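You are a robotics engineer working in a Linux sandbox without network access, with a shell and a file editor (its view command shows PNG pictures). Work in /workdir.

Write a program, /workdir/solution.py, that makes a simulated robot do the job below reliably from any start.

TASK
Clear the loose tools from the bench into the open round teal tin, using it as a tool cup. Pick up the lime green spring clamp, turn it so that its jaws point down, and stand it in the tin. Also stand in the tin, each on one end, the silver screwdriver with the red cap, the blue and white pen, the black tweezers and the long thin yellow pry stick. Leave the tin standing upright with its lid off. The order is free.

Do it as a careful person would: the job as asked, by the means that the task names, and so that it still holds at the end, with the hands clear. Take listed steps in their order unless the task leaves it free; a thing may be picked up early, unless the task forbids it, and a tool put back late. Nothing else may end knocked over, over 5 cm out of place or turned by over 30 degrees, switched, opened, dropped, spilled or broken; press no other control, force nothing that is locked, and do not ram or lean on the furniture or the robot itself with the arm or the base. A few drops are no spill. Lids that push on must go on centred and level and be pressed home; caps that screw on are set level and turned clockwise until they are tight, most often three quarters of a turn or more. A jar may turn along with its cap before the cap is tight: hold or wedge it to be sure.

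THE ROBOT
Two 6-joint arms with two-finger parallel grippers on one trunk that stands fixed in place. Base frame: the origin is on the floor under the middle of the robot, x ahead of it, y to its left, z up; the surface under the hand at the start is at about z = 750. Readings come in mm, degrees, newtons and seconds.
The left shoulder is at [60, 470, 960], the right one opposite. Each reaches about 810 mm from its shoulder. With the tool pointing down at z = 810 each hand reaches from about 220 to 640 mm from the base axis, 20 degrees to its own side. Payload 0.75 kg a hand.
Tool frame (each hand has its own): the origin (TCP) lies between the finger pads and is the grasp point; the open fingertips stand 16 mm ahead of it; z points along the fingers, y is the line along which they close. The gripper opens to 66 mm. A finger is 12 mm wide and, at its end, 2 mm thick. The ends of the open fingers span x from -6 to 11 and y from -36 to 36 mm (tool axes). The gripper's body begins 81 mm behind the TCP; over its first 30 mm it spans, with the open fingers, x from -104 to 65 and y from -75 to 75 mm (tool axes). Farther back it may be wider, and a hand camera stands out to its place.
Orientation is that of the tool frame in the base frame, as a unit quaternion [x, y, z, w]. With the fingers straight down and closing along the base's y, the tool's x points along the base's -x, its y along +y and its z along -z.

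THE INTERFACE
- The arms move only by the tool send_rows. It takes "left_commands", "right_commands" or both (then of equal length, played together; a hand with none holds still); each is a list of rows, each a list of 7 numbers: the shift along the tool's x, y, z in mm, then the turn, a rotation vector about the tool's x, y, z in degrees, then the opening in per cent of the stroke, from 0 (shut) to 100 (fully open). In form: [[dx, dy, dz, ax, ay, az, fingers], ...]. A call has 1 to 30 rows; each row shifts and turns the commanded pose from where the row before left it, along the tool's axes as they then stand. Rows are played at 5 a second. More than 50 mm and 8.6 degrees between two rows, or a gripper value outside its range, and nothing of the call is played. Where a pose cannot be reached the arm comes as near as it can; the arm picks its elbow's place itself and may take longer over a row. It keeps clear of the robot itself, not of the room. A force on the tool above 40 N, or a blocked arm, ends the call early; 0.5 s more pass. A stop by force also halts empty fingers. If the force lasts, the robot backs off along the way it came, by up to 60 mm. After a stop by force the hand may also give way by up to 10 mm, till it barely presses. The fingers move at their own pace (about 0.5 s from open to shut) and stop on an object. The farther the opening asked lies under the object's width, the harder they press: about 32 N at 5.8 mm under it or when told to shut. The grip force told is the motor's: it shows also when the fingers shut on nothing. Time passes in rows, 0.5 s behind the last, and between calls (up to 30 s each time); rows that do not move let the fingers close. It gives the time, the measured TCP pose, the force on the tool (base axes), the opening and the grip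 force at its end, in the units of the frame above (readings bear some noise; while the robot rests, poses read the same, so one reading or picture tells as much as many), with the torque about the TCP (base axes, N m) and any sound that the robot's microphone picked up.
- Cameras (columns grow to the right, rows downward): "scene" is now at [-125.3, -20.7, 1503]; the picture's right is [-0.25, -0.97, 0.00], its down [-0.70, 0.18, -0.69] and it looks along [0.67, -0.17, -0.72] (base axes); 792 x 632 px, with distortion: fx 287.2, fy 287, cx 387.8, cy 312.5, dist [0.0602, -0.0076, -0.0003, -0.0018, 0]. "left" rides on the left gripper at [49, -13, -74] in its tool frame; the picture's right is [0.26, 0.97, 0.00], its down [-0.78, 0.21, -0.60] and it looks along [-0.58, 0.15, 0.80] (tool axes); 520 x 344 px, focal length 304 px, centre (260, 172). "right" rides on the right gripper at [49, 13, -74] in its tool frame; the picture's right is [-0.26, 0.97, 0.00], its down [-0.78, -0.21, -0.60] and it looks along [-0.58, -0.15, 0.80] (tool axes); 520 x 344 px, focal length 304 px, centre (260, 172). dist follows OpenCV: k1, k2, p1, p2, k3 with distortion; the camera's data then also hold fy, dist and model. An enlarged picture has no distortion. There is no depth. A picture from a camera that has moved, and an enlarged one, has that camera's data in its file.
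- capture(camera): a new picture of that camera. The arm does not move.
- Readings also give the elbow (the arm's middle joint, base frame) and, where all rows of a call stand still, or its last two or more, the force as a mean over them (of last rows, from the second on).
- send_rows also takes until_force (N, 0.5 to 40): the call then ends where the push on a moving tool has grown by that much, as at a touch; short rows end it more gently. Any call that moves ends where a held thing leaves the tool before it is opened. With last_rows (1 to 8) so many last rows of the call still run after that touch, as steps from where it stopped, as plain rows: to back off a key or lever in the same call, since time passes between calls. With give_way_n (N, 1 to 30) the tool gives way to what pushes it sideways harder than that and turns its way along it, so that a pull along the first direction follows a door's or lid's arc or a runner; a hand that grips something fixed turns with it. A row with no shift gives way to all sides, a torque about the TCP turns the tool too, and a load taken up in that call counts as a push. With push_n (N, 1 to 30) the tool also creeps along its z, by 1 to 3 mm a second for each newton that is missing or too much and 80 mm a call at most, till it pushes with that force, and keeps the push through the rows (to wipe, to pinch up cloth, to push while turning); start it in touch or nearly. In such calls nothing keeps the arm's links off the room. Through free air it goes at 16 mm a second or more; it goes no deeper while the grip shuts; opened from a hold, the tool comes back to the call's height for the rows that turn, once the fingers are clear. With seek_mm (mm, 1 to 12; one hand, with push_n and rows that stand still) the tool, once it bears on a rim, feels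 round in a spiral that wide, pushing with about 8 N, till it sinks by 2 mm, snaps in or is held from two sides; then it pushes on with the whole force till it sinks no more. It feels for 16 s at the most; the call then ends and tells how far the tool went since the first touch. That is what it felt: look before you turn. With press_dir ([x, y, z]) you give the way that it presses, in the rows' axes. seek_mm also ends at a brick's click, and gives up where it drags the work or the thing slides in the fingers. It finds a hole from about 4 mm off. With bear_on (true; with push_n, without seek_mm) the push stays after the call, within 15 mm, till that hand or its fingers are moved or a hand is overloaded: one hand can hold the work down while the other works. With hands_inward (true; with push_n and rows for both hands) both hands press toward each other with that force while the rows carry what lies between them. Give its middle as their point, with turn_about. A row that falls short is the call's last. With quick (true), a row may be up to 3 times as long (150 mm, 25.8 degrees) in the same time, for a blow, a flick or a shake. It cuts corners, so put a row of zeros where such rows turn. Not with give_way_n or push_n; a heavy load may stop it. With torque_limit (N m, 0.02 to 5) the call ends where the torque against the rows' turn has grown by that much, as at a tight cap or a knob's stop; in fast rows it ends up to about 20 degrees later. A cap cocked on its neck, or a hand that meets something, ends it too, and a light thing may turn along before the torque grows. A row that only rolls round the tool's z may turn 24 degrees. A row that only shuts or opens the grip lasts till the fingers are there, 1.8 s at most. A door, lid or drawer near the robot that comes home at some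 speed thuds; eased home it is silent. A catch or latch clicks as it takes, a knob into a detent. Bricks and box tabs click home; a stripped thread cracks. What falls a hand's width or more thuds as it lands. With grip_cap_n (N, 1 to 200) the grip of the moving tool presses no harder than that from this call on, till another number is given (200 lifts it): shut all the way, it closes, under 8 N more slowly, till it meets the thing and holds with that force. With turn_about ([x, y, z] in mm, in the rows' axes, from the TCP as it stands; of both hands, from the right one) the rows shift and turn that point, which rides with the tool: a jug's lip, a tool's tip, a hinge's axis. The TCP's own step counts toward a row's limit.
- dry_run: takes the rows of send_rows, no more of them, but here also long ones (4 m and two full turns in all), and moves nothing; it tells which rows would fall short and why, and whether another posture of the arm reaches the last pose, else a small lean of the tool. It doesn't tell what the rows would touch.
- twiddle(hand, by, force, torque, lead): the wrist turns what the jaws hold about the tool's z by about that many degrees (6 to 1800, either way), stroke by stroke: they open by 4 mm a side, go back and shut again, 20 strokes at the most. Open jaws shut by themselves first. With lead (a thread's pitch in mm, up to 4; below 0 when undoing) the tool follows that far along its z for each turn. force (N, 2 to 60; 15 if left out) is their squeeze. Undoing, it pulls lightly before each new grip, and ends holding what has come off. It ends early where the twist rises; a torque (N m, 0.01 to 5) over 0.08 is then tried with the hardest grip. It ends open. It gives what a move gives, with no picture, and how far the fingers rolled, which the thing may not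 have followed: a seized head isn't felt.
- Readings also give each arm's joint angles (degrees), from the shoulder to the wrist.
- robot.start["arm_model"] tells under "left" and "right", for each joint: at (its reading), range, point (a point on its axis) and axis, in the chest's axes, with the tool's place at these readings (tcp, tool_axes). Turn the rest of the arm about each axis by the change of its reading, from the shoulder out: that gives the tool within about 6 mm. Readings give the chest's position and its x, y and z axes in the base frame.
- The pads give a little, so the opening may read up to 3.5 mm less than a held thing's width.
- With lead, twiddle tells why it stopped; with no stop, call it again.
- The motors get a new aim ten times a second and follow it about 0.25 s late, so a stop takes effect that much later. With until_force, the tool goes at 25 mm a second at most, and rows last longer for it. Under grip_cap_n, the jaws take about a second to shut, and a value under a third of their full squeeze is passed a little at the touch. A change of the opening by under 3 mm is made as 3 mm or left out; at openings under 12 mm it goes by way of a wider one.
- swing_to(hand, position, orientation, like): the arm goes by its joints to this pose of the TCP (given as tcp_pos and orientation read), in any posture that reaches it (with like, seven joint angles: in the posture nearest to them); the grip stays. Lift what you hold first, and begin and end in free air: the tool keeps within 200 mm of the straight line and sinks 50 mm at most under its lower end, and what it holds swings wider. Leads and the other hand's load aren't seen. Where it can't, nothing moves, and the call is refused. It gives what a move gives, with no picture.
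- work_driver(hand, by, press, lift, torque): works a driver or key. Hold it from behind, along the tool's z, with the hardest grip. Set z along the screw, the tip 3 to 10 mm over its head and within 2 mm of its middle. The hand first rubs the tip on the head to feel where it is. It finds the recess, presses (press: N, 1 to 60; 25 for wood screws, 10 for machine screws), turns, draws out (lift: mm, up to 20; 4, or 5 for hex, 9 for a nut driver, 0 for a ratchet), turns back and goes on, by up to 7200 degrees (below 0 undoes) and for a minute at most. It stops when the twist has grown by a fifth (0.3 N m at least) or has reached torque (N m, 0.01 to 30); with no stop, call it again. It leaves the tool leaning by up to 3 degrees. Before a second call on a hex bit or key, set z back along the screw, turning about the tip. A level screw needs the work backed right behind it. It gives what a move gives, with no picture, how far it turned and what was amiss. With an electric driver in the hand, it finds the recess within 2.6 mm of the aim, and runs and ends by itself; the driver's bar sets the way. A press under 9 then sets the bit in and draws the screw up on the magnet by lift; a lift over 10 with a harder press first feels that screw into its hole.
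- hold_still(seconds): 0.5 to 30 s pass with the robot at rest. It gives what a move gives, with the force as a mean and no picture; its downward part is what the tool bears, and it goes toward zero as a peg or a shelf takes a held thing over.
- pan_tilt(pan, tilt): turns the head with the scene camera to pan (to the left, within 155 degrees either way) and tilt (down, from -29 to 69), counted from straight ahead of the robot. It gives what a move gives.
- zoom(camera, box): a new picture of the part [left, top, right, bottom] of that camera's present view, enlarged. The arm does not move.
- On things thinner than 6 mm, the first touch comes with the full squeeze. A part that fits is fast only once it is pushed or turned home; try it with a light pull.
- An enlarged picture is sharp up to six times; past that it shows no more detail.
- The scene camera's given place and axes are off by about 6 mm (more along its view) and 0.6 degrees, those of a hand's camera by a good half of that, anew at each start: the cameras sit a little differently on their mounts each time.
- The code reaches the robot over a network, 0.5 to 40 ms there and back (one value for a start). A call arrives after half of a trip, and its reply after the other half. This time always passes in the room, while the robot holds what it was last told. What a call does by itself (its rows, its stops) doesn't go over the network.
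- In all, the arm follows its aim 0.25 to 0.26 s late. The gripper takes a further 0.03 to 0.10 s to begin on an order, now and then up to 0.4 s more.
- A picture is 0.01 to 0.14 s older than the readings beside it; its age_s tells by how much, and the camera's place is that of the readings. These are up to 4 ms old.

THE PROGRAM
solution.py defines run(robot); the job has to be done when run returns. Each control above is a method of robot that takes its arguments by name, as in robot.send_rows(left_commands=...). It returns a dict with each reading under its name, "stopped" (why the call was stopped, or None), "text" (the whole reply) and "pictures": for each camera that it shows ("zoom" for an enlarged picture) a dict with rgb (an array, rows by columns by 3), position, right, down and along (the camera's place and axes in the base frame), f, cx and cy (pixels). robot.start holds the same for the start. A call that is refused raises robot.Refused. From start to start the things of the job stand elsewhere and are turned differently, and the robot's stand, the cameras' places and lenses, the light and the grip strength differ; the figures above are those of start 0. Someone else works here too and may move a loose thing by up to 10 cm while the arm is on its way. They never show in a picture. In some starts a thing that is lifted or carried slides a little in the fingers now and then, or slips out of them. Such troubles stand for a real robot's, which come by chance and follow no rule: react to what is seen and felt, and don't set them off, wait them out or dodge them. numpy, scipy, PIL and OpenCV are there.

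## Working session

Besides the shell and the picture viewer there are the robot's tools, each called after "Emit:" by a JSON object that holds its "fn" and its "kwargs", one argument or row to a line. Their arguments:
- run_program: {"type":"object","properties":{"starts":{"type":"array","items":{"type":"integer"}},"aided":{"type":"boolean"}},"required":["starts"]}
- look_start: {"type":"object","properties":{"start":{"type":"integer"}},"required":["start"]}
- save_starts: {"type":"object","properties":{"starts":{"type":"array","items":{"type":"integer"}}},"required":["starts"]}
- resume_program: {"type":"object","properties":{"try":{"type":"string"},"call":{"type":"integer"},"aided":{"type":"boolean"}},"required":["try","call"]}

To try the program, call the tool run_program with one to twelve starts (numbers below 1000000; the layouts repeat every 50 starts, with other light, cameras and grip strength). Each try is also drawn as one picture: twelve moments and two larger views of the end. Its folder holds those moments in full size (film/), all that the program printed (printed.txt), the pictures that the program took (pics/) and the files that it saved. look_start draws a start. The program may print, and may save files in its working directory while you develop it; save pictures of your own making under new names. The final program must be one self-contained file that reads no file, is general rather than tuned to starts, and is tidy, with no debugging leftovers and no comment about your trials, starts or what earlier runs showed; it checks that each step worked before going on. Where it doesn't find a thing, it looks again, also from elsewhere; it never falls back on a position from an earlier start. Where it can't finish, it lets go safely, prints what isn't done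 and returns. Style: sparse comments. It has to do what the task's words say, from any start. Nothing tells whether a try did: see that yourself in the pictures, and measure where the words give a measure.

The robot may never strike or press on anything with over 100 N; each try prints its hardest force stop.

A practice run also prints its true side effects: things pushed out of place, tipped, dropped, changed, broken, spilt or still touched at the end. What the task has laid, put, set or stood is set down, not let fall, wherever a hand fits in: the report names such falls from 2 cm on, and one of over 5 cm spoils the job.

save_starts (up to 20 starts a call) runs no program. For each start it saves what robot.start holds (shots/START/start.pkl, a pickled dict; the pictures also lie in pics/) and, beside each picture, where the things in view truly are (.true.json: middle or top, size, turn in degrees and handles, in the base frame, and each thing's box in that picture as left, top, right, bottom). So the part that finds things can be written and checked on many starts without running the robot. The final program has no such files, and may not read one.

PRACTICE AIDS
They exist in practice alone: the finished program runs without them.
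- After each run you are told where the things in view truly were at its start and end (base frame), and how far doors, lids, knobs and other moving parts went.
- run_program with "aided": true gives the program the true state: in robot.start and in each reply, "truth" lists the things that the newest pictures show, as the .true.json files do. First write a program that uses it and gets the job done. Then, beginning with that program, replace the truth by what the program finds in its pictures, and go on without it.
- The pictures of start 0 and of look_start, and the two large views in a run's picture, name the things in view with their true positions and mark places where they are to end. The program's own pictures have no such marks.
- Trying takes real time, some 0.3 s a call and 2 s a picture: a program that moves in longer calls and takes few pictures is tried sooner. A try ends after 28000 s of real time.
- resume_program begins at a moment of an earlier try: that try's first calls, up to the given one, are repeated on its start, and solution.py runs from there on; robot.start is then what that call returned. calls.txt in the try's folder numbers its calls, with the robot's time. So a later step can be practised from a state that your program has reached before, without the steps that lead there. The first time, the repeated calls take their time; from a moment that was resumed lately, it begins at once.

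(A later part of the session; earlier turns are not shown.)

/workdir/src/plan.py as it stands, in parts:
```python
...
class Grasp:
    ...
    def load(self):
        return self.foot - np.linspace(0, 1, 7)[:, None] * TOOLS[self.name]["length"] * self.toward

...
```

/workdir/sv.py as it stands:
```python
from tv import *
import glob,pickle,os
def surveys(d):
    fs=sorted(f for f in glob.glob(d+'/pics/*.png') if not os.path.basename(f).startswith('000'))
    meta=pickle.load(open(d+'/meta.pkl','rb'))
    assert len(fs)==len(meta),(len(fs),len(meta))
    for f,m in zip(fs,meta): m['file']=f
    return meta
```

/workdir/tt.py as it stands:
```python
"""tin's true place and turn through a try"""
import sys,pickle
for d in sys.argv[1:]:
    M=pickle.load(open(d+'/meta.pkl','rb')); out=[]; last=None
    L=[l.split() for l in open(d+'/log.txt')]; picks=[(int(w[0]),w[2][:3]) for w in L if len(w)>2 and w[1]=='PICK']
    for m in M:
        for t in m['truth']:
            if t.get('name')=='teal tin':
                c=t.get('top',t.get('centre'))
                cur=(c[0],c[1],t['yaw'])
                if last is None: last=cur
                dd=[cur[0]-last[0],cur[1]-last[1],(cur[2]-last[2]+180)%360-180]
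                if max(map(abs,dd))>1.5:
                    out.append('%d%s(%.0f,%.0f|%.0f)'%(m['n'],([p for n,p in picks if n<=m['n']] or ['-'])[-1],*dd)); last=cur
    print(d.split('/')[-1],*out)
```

```bash
cd /workdir && python ev.py runs/021_* && python tt.py runs/021_* && cat runs/021_start59/log.txt | cut -c1-200 | sed -n 1,200p
```

```text
021_start16 relay claL claL z7 tweL z1 stiL z-0 scrL z5 penR z2 <364:scr 0.07> t=442
021_start52 relay claR claR z7 tweL z2 stiL z3 relay scrL scrL <290:held -0.01> <290:held 0.08> <290:notin unseen> <296:held 0.16> <300:held 0.16> z-0 penR z5 t=482
021_start54 relay claR claL z8 tweL z-4 stiL <178:near 0.24> z-1 scrL z6 relay penR penL z0 t=504
021_start56 claR <<23:it is not in the fingers>> claR z8 tweL z3 stiL z5 scrL z4 <280:sti 0.04> penR <290:near 0.24> z7 <343:sti 0.03> t=421
021_start57 relay claR claL z7 tweL z2 <166:twe 0.02> stiL <192:twe 0.01> z3 <232:twe -0.01> scrL <258:twe -0.01> <261:held 0.12> z-0 penL z4 <366:align 0.49> <366:scr 0.02> t=454
021_start58 relay claR claL z6 tweL z6 stiL z9 <242:twe 0.07> scrL <270:held 0.16> z9 relay penR penL z3 t=481
021_start59 relay claR claL z5 relay tweL tweL z-2 stiL z2 relay scrL scrL z3 <437:scr -0.05> scrL <444:near 0.06> <<444:it is not where it was>> scrL <450:near 0.05> <<450:it is not where it was>> scrL <456:near 0.05> <<456:it is not where it was>> relay penR penL z1 scrL <569:near 0.06> <<569:it is not where it was>> scrL <575:near 0.06> <<575:it is not where it was>> scrL <581:near 0.04> <<581:it is not where it was>> t=758
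021_start60 relay claR claR z7 tweL z2 stiL z2 relay scrL scrL z4 penR z3 t=510
021_start16 362pen(-4,-1|-1)
021_start52 402pen(2,2|2)
021_start54
021_start56
021_start57
021_start58
021_start59 561pen(2,-1|2)
021_start60 425pen(2,5|4)
 20 SURVEY t=36 tin 0.93, tin 0.94, lid 0.37, lid 0.97, cla 0.82, twe 0.46, sti -0.00, scr 0.57, pen 0.83, cla -1.00, twe 0.84, sti 0.51, scr 0.80, pen 0.13, sti -0.13, sti 0.20, sti 0.54, sti -0.00, 
 20 RELAY to [480.0 5.0] 30.00
 20 PICK clamp right [1.0 32.0 24.0 0.0 0.0 0.8]
 23   near 0.81 [-7.7 -6.3] -3.51
 26   near 0.81 [2.4 -4.5] -0.65
 29   near 0.78 [1.3 -0.1] -0.63
 37   felt True [4.1 2.0 -13.8] astray [1.2 0.5] force [-8.8 -8.4 9.1]
 39 TEXT left_mean force: [5.15, -0.02, -0.22]
 39 TEXT right_mean force: [2.77, 3.57, 4.38]
 40   lifted 21.30 grip z -0.14
 40   lay [475.6 -2.7 766.0]
 49   felt True [2.1 1.1 -11.9] astray [0.6 1.9] force [-9.7 -10.7 8.6]
 71 SURVEY t=105 tin 0.93, tin 0.93, lid 0.37, lid 0.97, cla 0.85, twe 0.47, sti -0.00, scr 0.57, pen 0.83, cla 0.37, twe 0.84, sti 0.52, scr 0.81, pen 0.12, sti -0.14, sti 0.20, sti 0.54, sti -0.00, 
 71 PICK clamp left [1.0 70.0 22.3 -12.0 0.0 2.2]
 73   near 0.81 [-13.4 -12.0] 0.68
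 76   near 0.51 [0.6 2.8] 0.49
 86   felt True [0.8 2.6 -15.4] astray [0.1 0.2] force [-10.7 16.2 9.2]
 88 TEXT heard: thud
 89   lifted 11.60 grip z -3.15
 93   align 0.94 tin 0.92 [617.4 72.0] [-0.6 -4.0 1.6] [-0.2 -0.2 2.2]
 93   way [1.1 -2.8] lean 0@0 az -68
 96   held 0.44 [10.4 1.7 -8.6] 2.2 deg tin 0.74
 96   way [1.1 -2.8] lean 0@0 az -68
100   held 0.47 [-1.2 -2.2 1.1] 1.7 deg tin 0.76
123   felt False [2.1 2.7 -72.3] astray [-2.1 1.3] force [-17.6 8.7 6.3]
123   DOWN [-1.0 -1.5 4.8]
130   align 0.80 tin 0.76 [617.1 71.7] [-1.4 -5.3 3.2] [2.4 5.0 2.1]
130     in clamp 0.91 [-3.5 -0.2 5.9] lean 17@-67
149 SURVEY t=201 tin 0.75, tin 0.75, lid 0.37, lid 0.96, twe 0.47, sti -0.00, scr 0.58, pen 0.83, twe 0.84, sti 0.52, scr 0.80, pen 0.12, sti -0.13, sti 0.20, sti 0.54, sti -0.00, sti 0.46, sti -0.00,
149 RELAY to [500.0 205.0] 15.00
149 PICK tweezers left [-1.0 33.6 24.0 0.0 0.0 1.2]
151   near 0.74 [-10.4 -8.9] -0.90
154   near 0.81 [0.4 0.4] 0.73
163   felt True [3.4 2.9 -13.5] astray [2.1 0.7] force [-18.3 7.9 10.6]
166   lifted 3.50 grip z 2.46
166   lay [480.8 196.4 766.0]
176   felt True [3.0 0.0 -11.1] astray [0.3 -0.2] force [-21.8 11.8 9.4]
197 SURVEY t=271 tin 0.75, tin 0.75, lid 0.37, lid 0.96, twe 0.46, sti -0.00, scr 0.58, pen 0.83, twe 0.83, sti 0.52, scr 0.81, pen -0.07, sti -0.13, sti 0.20, sti 0.54, sti -0.00, sti 0.46, sti -0.00
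197 PICK tweezers left [1.0 92.0 19.0 0.0 0.0 0.2]
199   near 0.60 [-12.0 -11.7] -0.44
202   near 0.45 [0.0 1.5] -0.14
210   felt True [-0.6 2.7 -15.3] astray [-1.3 0.6] force [-8.4 5.2 10.4]
213   lifted 2.70 grip z 0.23
217   align 0.81 tin 0.75 [617.1 71.8] [-1.6 -4.5 2.2] [1.3 2.7 6.0]
217     in clamp 0.92 [-5.2 2.6 2.6] lean 17@-54
217   way [5.0 17.5] lean 10@-45 az -70
220   held 0.32 [11.0 3.9 -6.4] 2.8 deg tin 0.75
220   way [5.0 17.5] lean 10@-45 az -70
224   held 0.37 [-1.0 -0.1 -0.6] 0.5 deg tin 0.74
253   felt True [-7.2 10.8 -74.0] astray [1.2 -1.4] force [10.3 -4.5 6.9]
253   DOWN [6.0 16.3 -1.8]
259   align 0.81 tin 0.73 [616.9 71.8] [-1.2 -5.4 3.2] [1.8 3.8 1.6]
259     in clamp 0.91 [-2.6 8.0 6.8] lean 23@-69
259     in tweezers 0.14 [-12.1 20.4 0.0] lean 34@-27
278 SURVEY t=369 tin 0.72, tin 0.71, lid 0.37, lid 0.96, sti -0.00, scr 0.57, pen 0.83, sti 0.52, scr 0.81, pen 0.12, sti -0.01, sti 0.20, sti 0.54, sti -0.00, sti 0.46, sti -0.00, sti -0.00, sti 0.74
278 PICK stick left [1.0 107.0 12.0 0.0 0.0 0.4]
280   near 0.53 [9.1 18.8] 0.33
283   near 0.41 [-1.1 1.8] 0.08
291   felt True [-2.5 1.9 -15.3] astray [-0.4 -0.1] force [-3.1 0.7 10.0]
294   lifted 3.50 grip z 0.52
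298   align 0.81 tin 0.72 [617.0 72.3] [-1.4 -5.1 2.7] [1.3 2.9 3.4]
298     in clamp 0.91 [-5.7 8.2 9.5] lean 24@-68
298     in tweezers 0.16 [-12.7 20.1 0.5] lean 34@-27
298   way [-20.0 -5.0] lean 5@75 az -61
301   held 0.60 [7.3 -0.6 1.0] 0.6 deg tin 0.76
301   way [-20.0 -5.0] lean 5@75 az -61
305   held 0.61 [-0.3 -2.2 1.8] 0.7 deg tin 0.75
333   felt True [1.0 -7.7 -75.0] astray [1.8 -2.2] force [-14.2 7.8 11.4]
333   DOWN [-18.2 -7.0 2.1]
339   align 0.72 tin 0.62 [617.2 72.2] [-1.5 -4.3 2.4] [3.0 6.5 4.2]
339     in clamp 0.91 [-2.0 8.4 10.7] lean 25@-83
339     in tweezers 0.16 [-12.8 20.3 -0.6] lean 34@-24
339     in stick 0.37 [-10.4 -22.7 3.1] lean 34@100
344 SURVEY t=441 tin 0.61, tin 0.62, lid 0.37, lid 0.96, scr 0.58, pen 0.83, scr 0.80, pen -0.07 tin [616.8 72.0 750.0] scr[494.2 105.5 -152.5] pen[580.7 -173.5 -167.9]
344 RELAY to [480.0 105.0] 45.00
344 PICK screwdriver left [-1.0 64.0 0.0 0.0 0.0 0.0]
346   near 0.35 [-14.9 -13.1] -0.25
349   near 0.37 [0.7 1.6] 0.35
358   felt True [1.4 2.7 -16.1] astray [-0.1 0.1] force [-8.9 7.7 8.5]
361   lifted 7.30 grip z 0.80
361   lay [473.2 99.9 766.0]
369   felt True [-0.1 0.5 -10.1] astray [-0.3 0.9] force [-16.8 14.7 8.3]
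376 SURVEY t=484 tin 0.61, tin 0.62, lid 0.37, lid 0.96, scr 0.58, pen 0.83, scr 0.76, pen -0.07 tin [616.8 72.0 750.0] scr[477.0 109.3 46.1] pen[581.0 -172.9 11.7]
376 PICK screwdriver left [1.0 107.0 12.0 0.0 0.0 0.4]
378   near 0.64 [-14.7 -14.5] -1.30
381   near 0.48 [0.7 2.2] -0.20
390   felt True [2.3 2.0 -15.2] astray [0.3 0.1] force [4.2 -6.5 8.7]
393   lifted 5.10 grip z -0.18
397   align 0.71 tin 0.63 [617.2 72.1] [-1.3 -5.2 2.8] [1.1 2.4 2.3]
397     in clamp 0.90 [-0.7 5.5 5.6] lean 22@-71
397     in tweezers 0.16 [-10.9 21.1 -0.6] lean 32@-27
397     in stick 0.39 [-10.7 -22.6 6.0] lean 34@103
397   way [-20.0 2.5] lean 20@45 az -78
400   held 0.31 [5.3 0.3 -3.3] 0.8 deg tin 0.63
400   way [-17.5 10.0] lean 15@30 az -78
404   held 0.28 [-0.1 0.4 2.2] 0.7 deg tin 0.62
431   felt True [-14.1 -9.8 -71.7] astray [1.7 -1.2] force [7.5 -1.4 5.9]
431   DOWN [-15.1 9.2 3.2]
437   align 0.69 tin 0.64 [617.1 71.8] [-1.9 -3.6 2.1] [3.1 6.5 7.2]
437     in clamp 0.87 [3.2 -3.0 4.3] lean 11@-66
437     in tweezers 0.15 [-16.6 17.3 -0.0] lean 35@-14
437     in stick 0.40 [-11.1 -22.4 2.3] lean 36@93
437     in screwdriver -0.05 [-17.4 9.5 -0.3] lean 19@-93
442 SURVEY t=561 tin 0.62, tin 0.63, lid 0.37, lid 0.96, scr -1.00, pen 0.83, scr 0.67, pen 0.12 tin [617.2 71.6 750.0] pen[580.7 -173.2 -167.8] scr[637.5 145.7 -45.7]
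442 PICK screwdriver left [1.0 107.0 19.0 0.0 -12.0 1.0]
444   near 0.06 [-10.8 -9.2] 0.45
444 SETBACK it is not where it was
448 SURVEY t=572 tin 0.63, tin 0.64, lid 0.37, lid 0.96, scr -1.00, pen 0.83, scr 0.67, pen -0.07 tin [617.3 71.6 750.0] pen[580.7 -173.2 -167.8] scr[637.5 145.6 -45.7]
448 PICK screwdriver left [1.0 107.0 19.0 0.0 0.0 1.4]
450   near 0.05 [-9.9 -7.2] 3.38
450 SETBACK it is not where it was
454 SURVEY t=585 tin 0.63, tin 0.63, lid 0.37, lid 0.96, scr -1.00, pen 0.83, scr 0.66, pen -0.07 tin [617.1 71.5 750.0] pen[580.8 -173.3 -167.8] scr[637.5 145.7 -45.6]
454 PICK screwdriver left [1.0 107.0 19.0 0.0 0.0 1.8]
456   near 0.05 [-11.4 -8.1] 0.95
456 SETBACK it is not where it was
460 SURVEY t=597 tin 0.63, tin 0.64, lid 0.37, lid 0.97, scr -1.00, pen 0.83, scr 0.67, pen 0.12 tin [617.2 71.6 750.0] pen[580.8 -173.2 -167.8] scr[637.5 145.6 -45.7]
460 RELAY to [460.0 -45.0] -75.00
460 PICK pen right [1.0 68.0 -12.0 0.0 0.0 0.4]
462   near 0.43 [-12.1 -3.0] -3.91
465   near 0.58 [-2.9 -3.5] -1.28
468   near 0.64 [4.2 -0.2] 0.30
471   near 0.61 [0.1 0.6] -0.92
481   felt True [0.8 -1.0 -16.7] astray [0.9 -0.1] force [6.9 4.1 9.9]
484   lifted 7.30 grip z -0.02
484   lay [453.7 -49.5 767.4]
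496   felt True [-1.3 -1.6 -15.0] astray [1.1 0.8] force [4.4 2.8 8.1]
503 SURVEY t=643 tin 0.63, tin 0.63, lid 0.37, lid 0.96, scr -1.00, pen 0.83, scr 0.67, pen 0.14 tin [617.2 71.5 750.0] pen[460.0 -41.4 -69.2] scr[637.5 145.6 -45.8]
503 PICK pen left [1.0 116.0 12.0 0.0 0.0 0.4]
505   near 0.34 [-9.1 -9.6] -0.46
508   near 0.38 [0.3 2.2] -0.11
514   felt True [0.1 1.9 -12.7] astray [-1.0 -0.0] force [-17.3 20.0 9.3]
517   lifted 9.20 grip z 1.92
522   align 0.70 tin 0.64 [617.3 71.8] [-2.1 -3.8 2.1] [3.3 7.0 6.5]
522     in clamp 0.91 [2.7 0.5 3.5] lean 15@-64
522     in tweezers 0.17 [-16.7 17.2 0.2] lean 35@-14
522     in stick 0.40 [-11.3 -22.2 3.1] lean 36@93
522   way [-17.5 5.0] lean 20@15 az -65
525   held 0.48 [5.3 3.8 -3.9] 2.6 deg tin 0.65
525   way [-17.5 0.0] lean 5@-30 az -60
529   held 0.47 [-0.6 -5.1 2.4] 1.8 deg tin 0.63
556   felt True [-2.0 1.8 -76.3] astray [2.6 -1.9] force [1.2 -1.8 4.8]
556   DOWN [-14.8 -1.9 1.0]
562   align 0.70 tin 0.70 [618.7 70.9] [-1.5 -5.2 3.3] [1.5 3.2 3.7]
562     in clamp 0.92 [2.0 -2.7 6.6] lean 11@-54
562     in tweezers 0.14 [-9.1 11.2 -0.3] lean 25@-102
562     in stick 0.19 [-8.2 -23.6 2.6] lean 38@87
562     in pen 0.42 [-15.8 1.6 3.2] lean 3@-17
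567 SURVEY t=722 tin 0.67, tin 0.68, lid 0.37, lid 0.96, scr -1.00, scr 0.68 tin [618.7 70.5 750.0] scr[640.1 147.6 -43.2]
567 PICK screwdriver left [1.0 107.0 19.0 0.0 0.0 1.0]
569   near 0.06 [-11.2 -9.2] 1.51
569 SETBACK it is not where it was
573 SURVEY t=734 tin 0.67, tin 0.68, lid 0.37, lid 0.96, scr -1.00, scr 0.69 tin [618.7 70.5 750.0] scr[640.2 147.6 -43.3]
573 PICK screwdriver left [1.0 107.0 19.0 -6.0 0.0 4.0]
575   near 0.06 [-9.2 -6.4] 4.33
575 SETBACK it is not where it was
579 SURVEY t=746 tin 0.67, tin 0.67, lid 0.37, lid 0.96, scr -1.00, scr 0.68 tin [618.7 70.5 750.0] scr[640.1 147.7 -43.2]
579 PICK screwdriver left [1.0 107.0 26.0 0.0 0.0 2.4]
581   near 0.04 [-12.2 -10.8] -0.55
581 SETBACK it is not where it was
585 SURVEY t=758 tin 0.67, tin 0.67, lid 0.37, lid 0.96, scr -1.00, scr 0.69 tin [618.7 70.6 750.0] scr[640.1 147.7 -43.2]
585 END t=758
```

View /workdir/runs/021_start59/film.png

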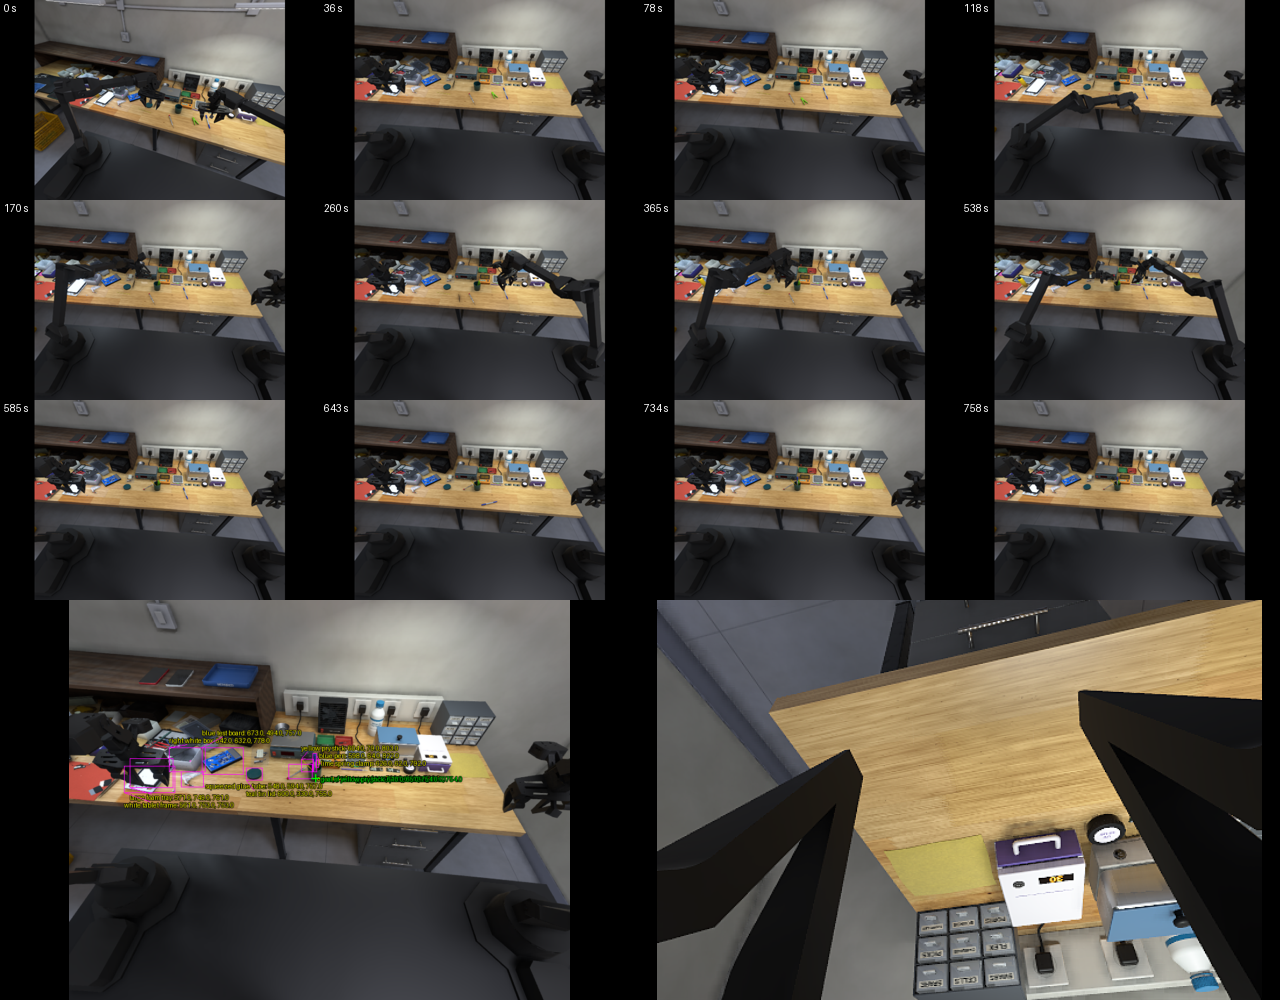

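```bash
cd /workdir && cat show.py | head -30; ls runs/021_start59/pics | awk -F_ '$1>=395 && $1<=446' | grep png | tr '\n' ' '; python - <<'E'
import pickle
M=pickle.load(open('runs/021_start59/meta.pkl','rb'))
for m in M:
    if 395<=m['n']<=446:
        for t in m['truth']:
            if t.get('name') in ('red capped screwdriver',):
                print(m['n'],{k:v for k,v in t.items() if k not in('box','name','size')})
E
grep -n "" runs/021_start59/trace.txt | sed -n 425,437p | cut -c1-250
```

```text
"""show.py run call... : pictures at these calls with the fits drawn"""
from sv import *
d=sys.argv[1]; M=surveys(d); ims=[]
for n in map(int,sys.argv[3:]):
    i=max(k for k,m in enumerate(M) if m['n']<=n); m=M[i]; v=view_of(m)
    v.rgb=(255*(v.rgb/255.)**0.7).astype(np.uint8)
    for f in m.get('fits',[])+(M[i+1].get('fits',[]) if m['file'].endswith('zoom.png') and i+1<len(M) else []):
        if f['tag']=='near' and not m['file'].endswith('zoom.png'):
            t=f['tool']; draw(v,Lying(t['name'],t['middle'],t['axis']).points(),r=1.5)
        if f['tag'] in('held','standing'):
            t=f['tool']; v.position,v.axes=f['cam'][0 if m['file'].endswith('zoom.png') else 1]
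            draw(v,Upright(t['name'],t['end'],t['foot'],t['rise'],t['across']).points()[::2],r=1.2 if v.size[0]<600 else 2)
    cv2.putText(v.rgb,str(m['n']),(5,25),0,0.8,(255,255,0),2); ims.append(v.rgb)
sheet(ims,int(sys.argv[2]),520,370)
413_scene.png 414_zoom.png 415_zoom.png 417_left.png 420_left.png 435_zoom.png 437_right.png 439_zoom.png 440_right.png 443_zoom.png 444_right.png 395 {'centre': [587.0, 130.0, 940.0], 'yaw': 2.0, 'tilt': 85, 'foot_top_z': [880.0, 1000.0]}
397 {'centre': [587.0, 131.0, 938.0], 'yaw': 2.0, 'tilt': 85, 'foot_top_z': [877.0, 998.0]}
399 {'centre': [641.0, 118.0, 936.0], 'yaw': 42.0, 'tilt': 100, 'foot_top_z': [878.0, 994.0]}
400 {'centre': [641.0, 117.0, 936.0], 'yaw': 42.0, 'tilt': 101, 'foot_top_z': [878.0, 994.0]}
403 {'centre': [621.0, 94.0, 888.0], 'yaw': 30.0, 'tilt': 95, 'foot_top_z': [828.0, 947.0]}
404 {'centre': [621.0, 94.0, 888.0], 'yaw': 30.0, 'tilt': 95, 'foot_top_z': [828.0, 947.0]}
436 {'centre': [594.0, 125.0, 792.0], 'yaw': 101.0, 'tilt': 35, 'foot_top_z': [755.0, 829.0]}
437 {'centre': [594.0, 125.0, 792.0], 'yaw': 101.0, 'tilt': 35, 'foot_top_z': [755.0, 829.0]}
440 {'centre': [594.0, 125.0, 792.0], 'yaw': 101.0, 'tilt': 35, 'foot_top_z': [755.0, 829.0]}
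441 {'centre': [594.0, 125.0, 792.0], 'yaw': 101.0, 'tilt': 35, 'foot_top_z': [755.0, 829.0]}
442 {'centre': [594.0, 125.0, 792.0], 'yaw': 101.0, 'tilt': 35, 'foot_top_z': [755.0, 829.0]}
444 {'centre': [594.0, 125.0, 792.0], 'yaw': 101.0, 'tilt': 35, 'foot_top_z': [755.0, 829.0]}
446 {'centre': [594.0, 125.0, 792.0], 'yaw': 101.0, 'tilt': 35, 'foot_top_z': [755.0, 829.0]}
425:570 l travel<park    p [301.6 487.0 1003.6] cmd-p [-3.1 1.0 1.6] F [11.9 0.9 3.2] w 65.9/66 g 0 q [ -5 -28 128   1  70  -1]
426:574 l travel<pick    p [601.8 183.9 813.1] cmd-p [2.5 -2.7 -0.4] F [-21.3 10.2 2.5] w 65.9/66 g 0 q [ 24  52  56  14  57 155]
427:576 l travel<park    p [302.0 488.3 1003.6] cmd-p [-3.5 -0.3 1.6] F [12.0 1.0 3.0] w 65.9/66 g 0 q [ -5 -28 128   1  70  -1]
428:580 l travel<pick    p [600.0 183.1 812.9] cmd-p [2.1 -1.8 -2.0] F [-18.0 8.8 3.9] w 65.9/66 g 0 q [ 25  47  69  13  41 154]
429:582 l travel<park    p [302.0 488.6 1004.7] cmd-p [-3.5 -0.6 0.5] F [11.5 -0.6 3.3] w 65.9/66 g 0 q [ -5 -28 128   1  70  -2]
```

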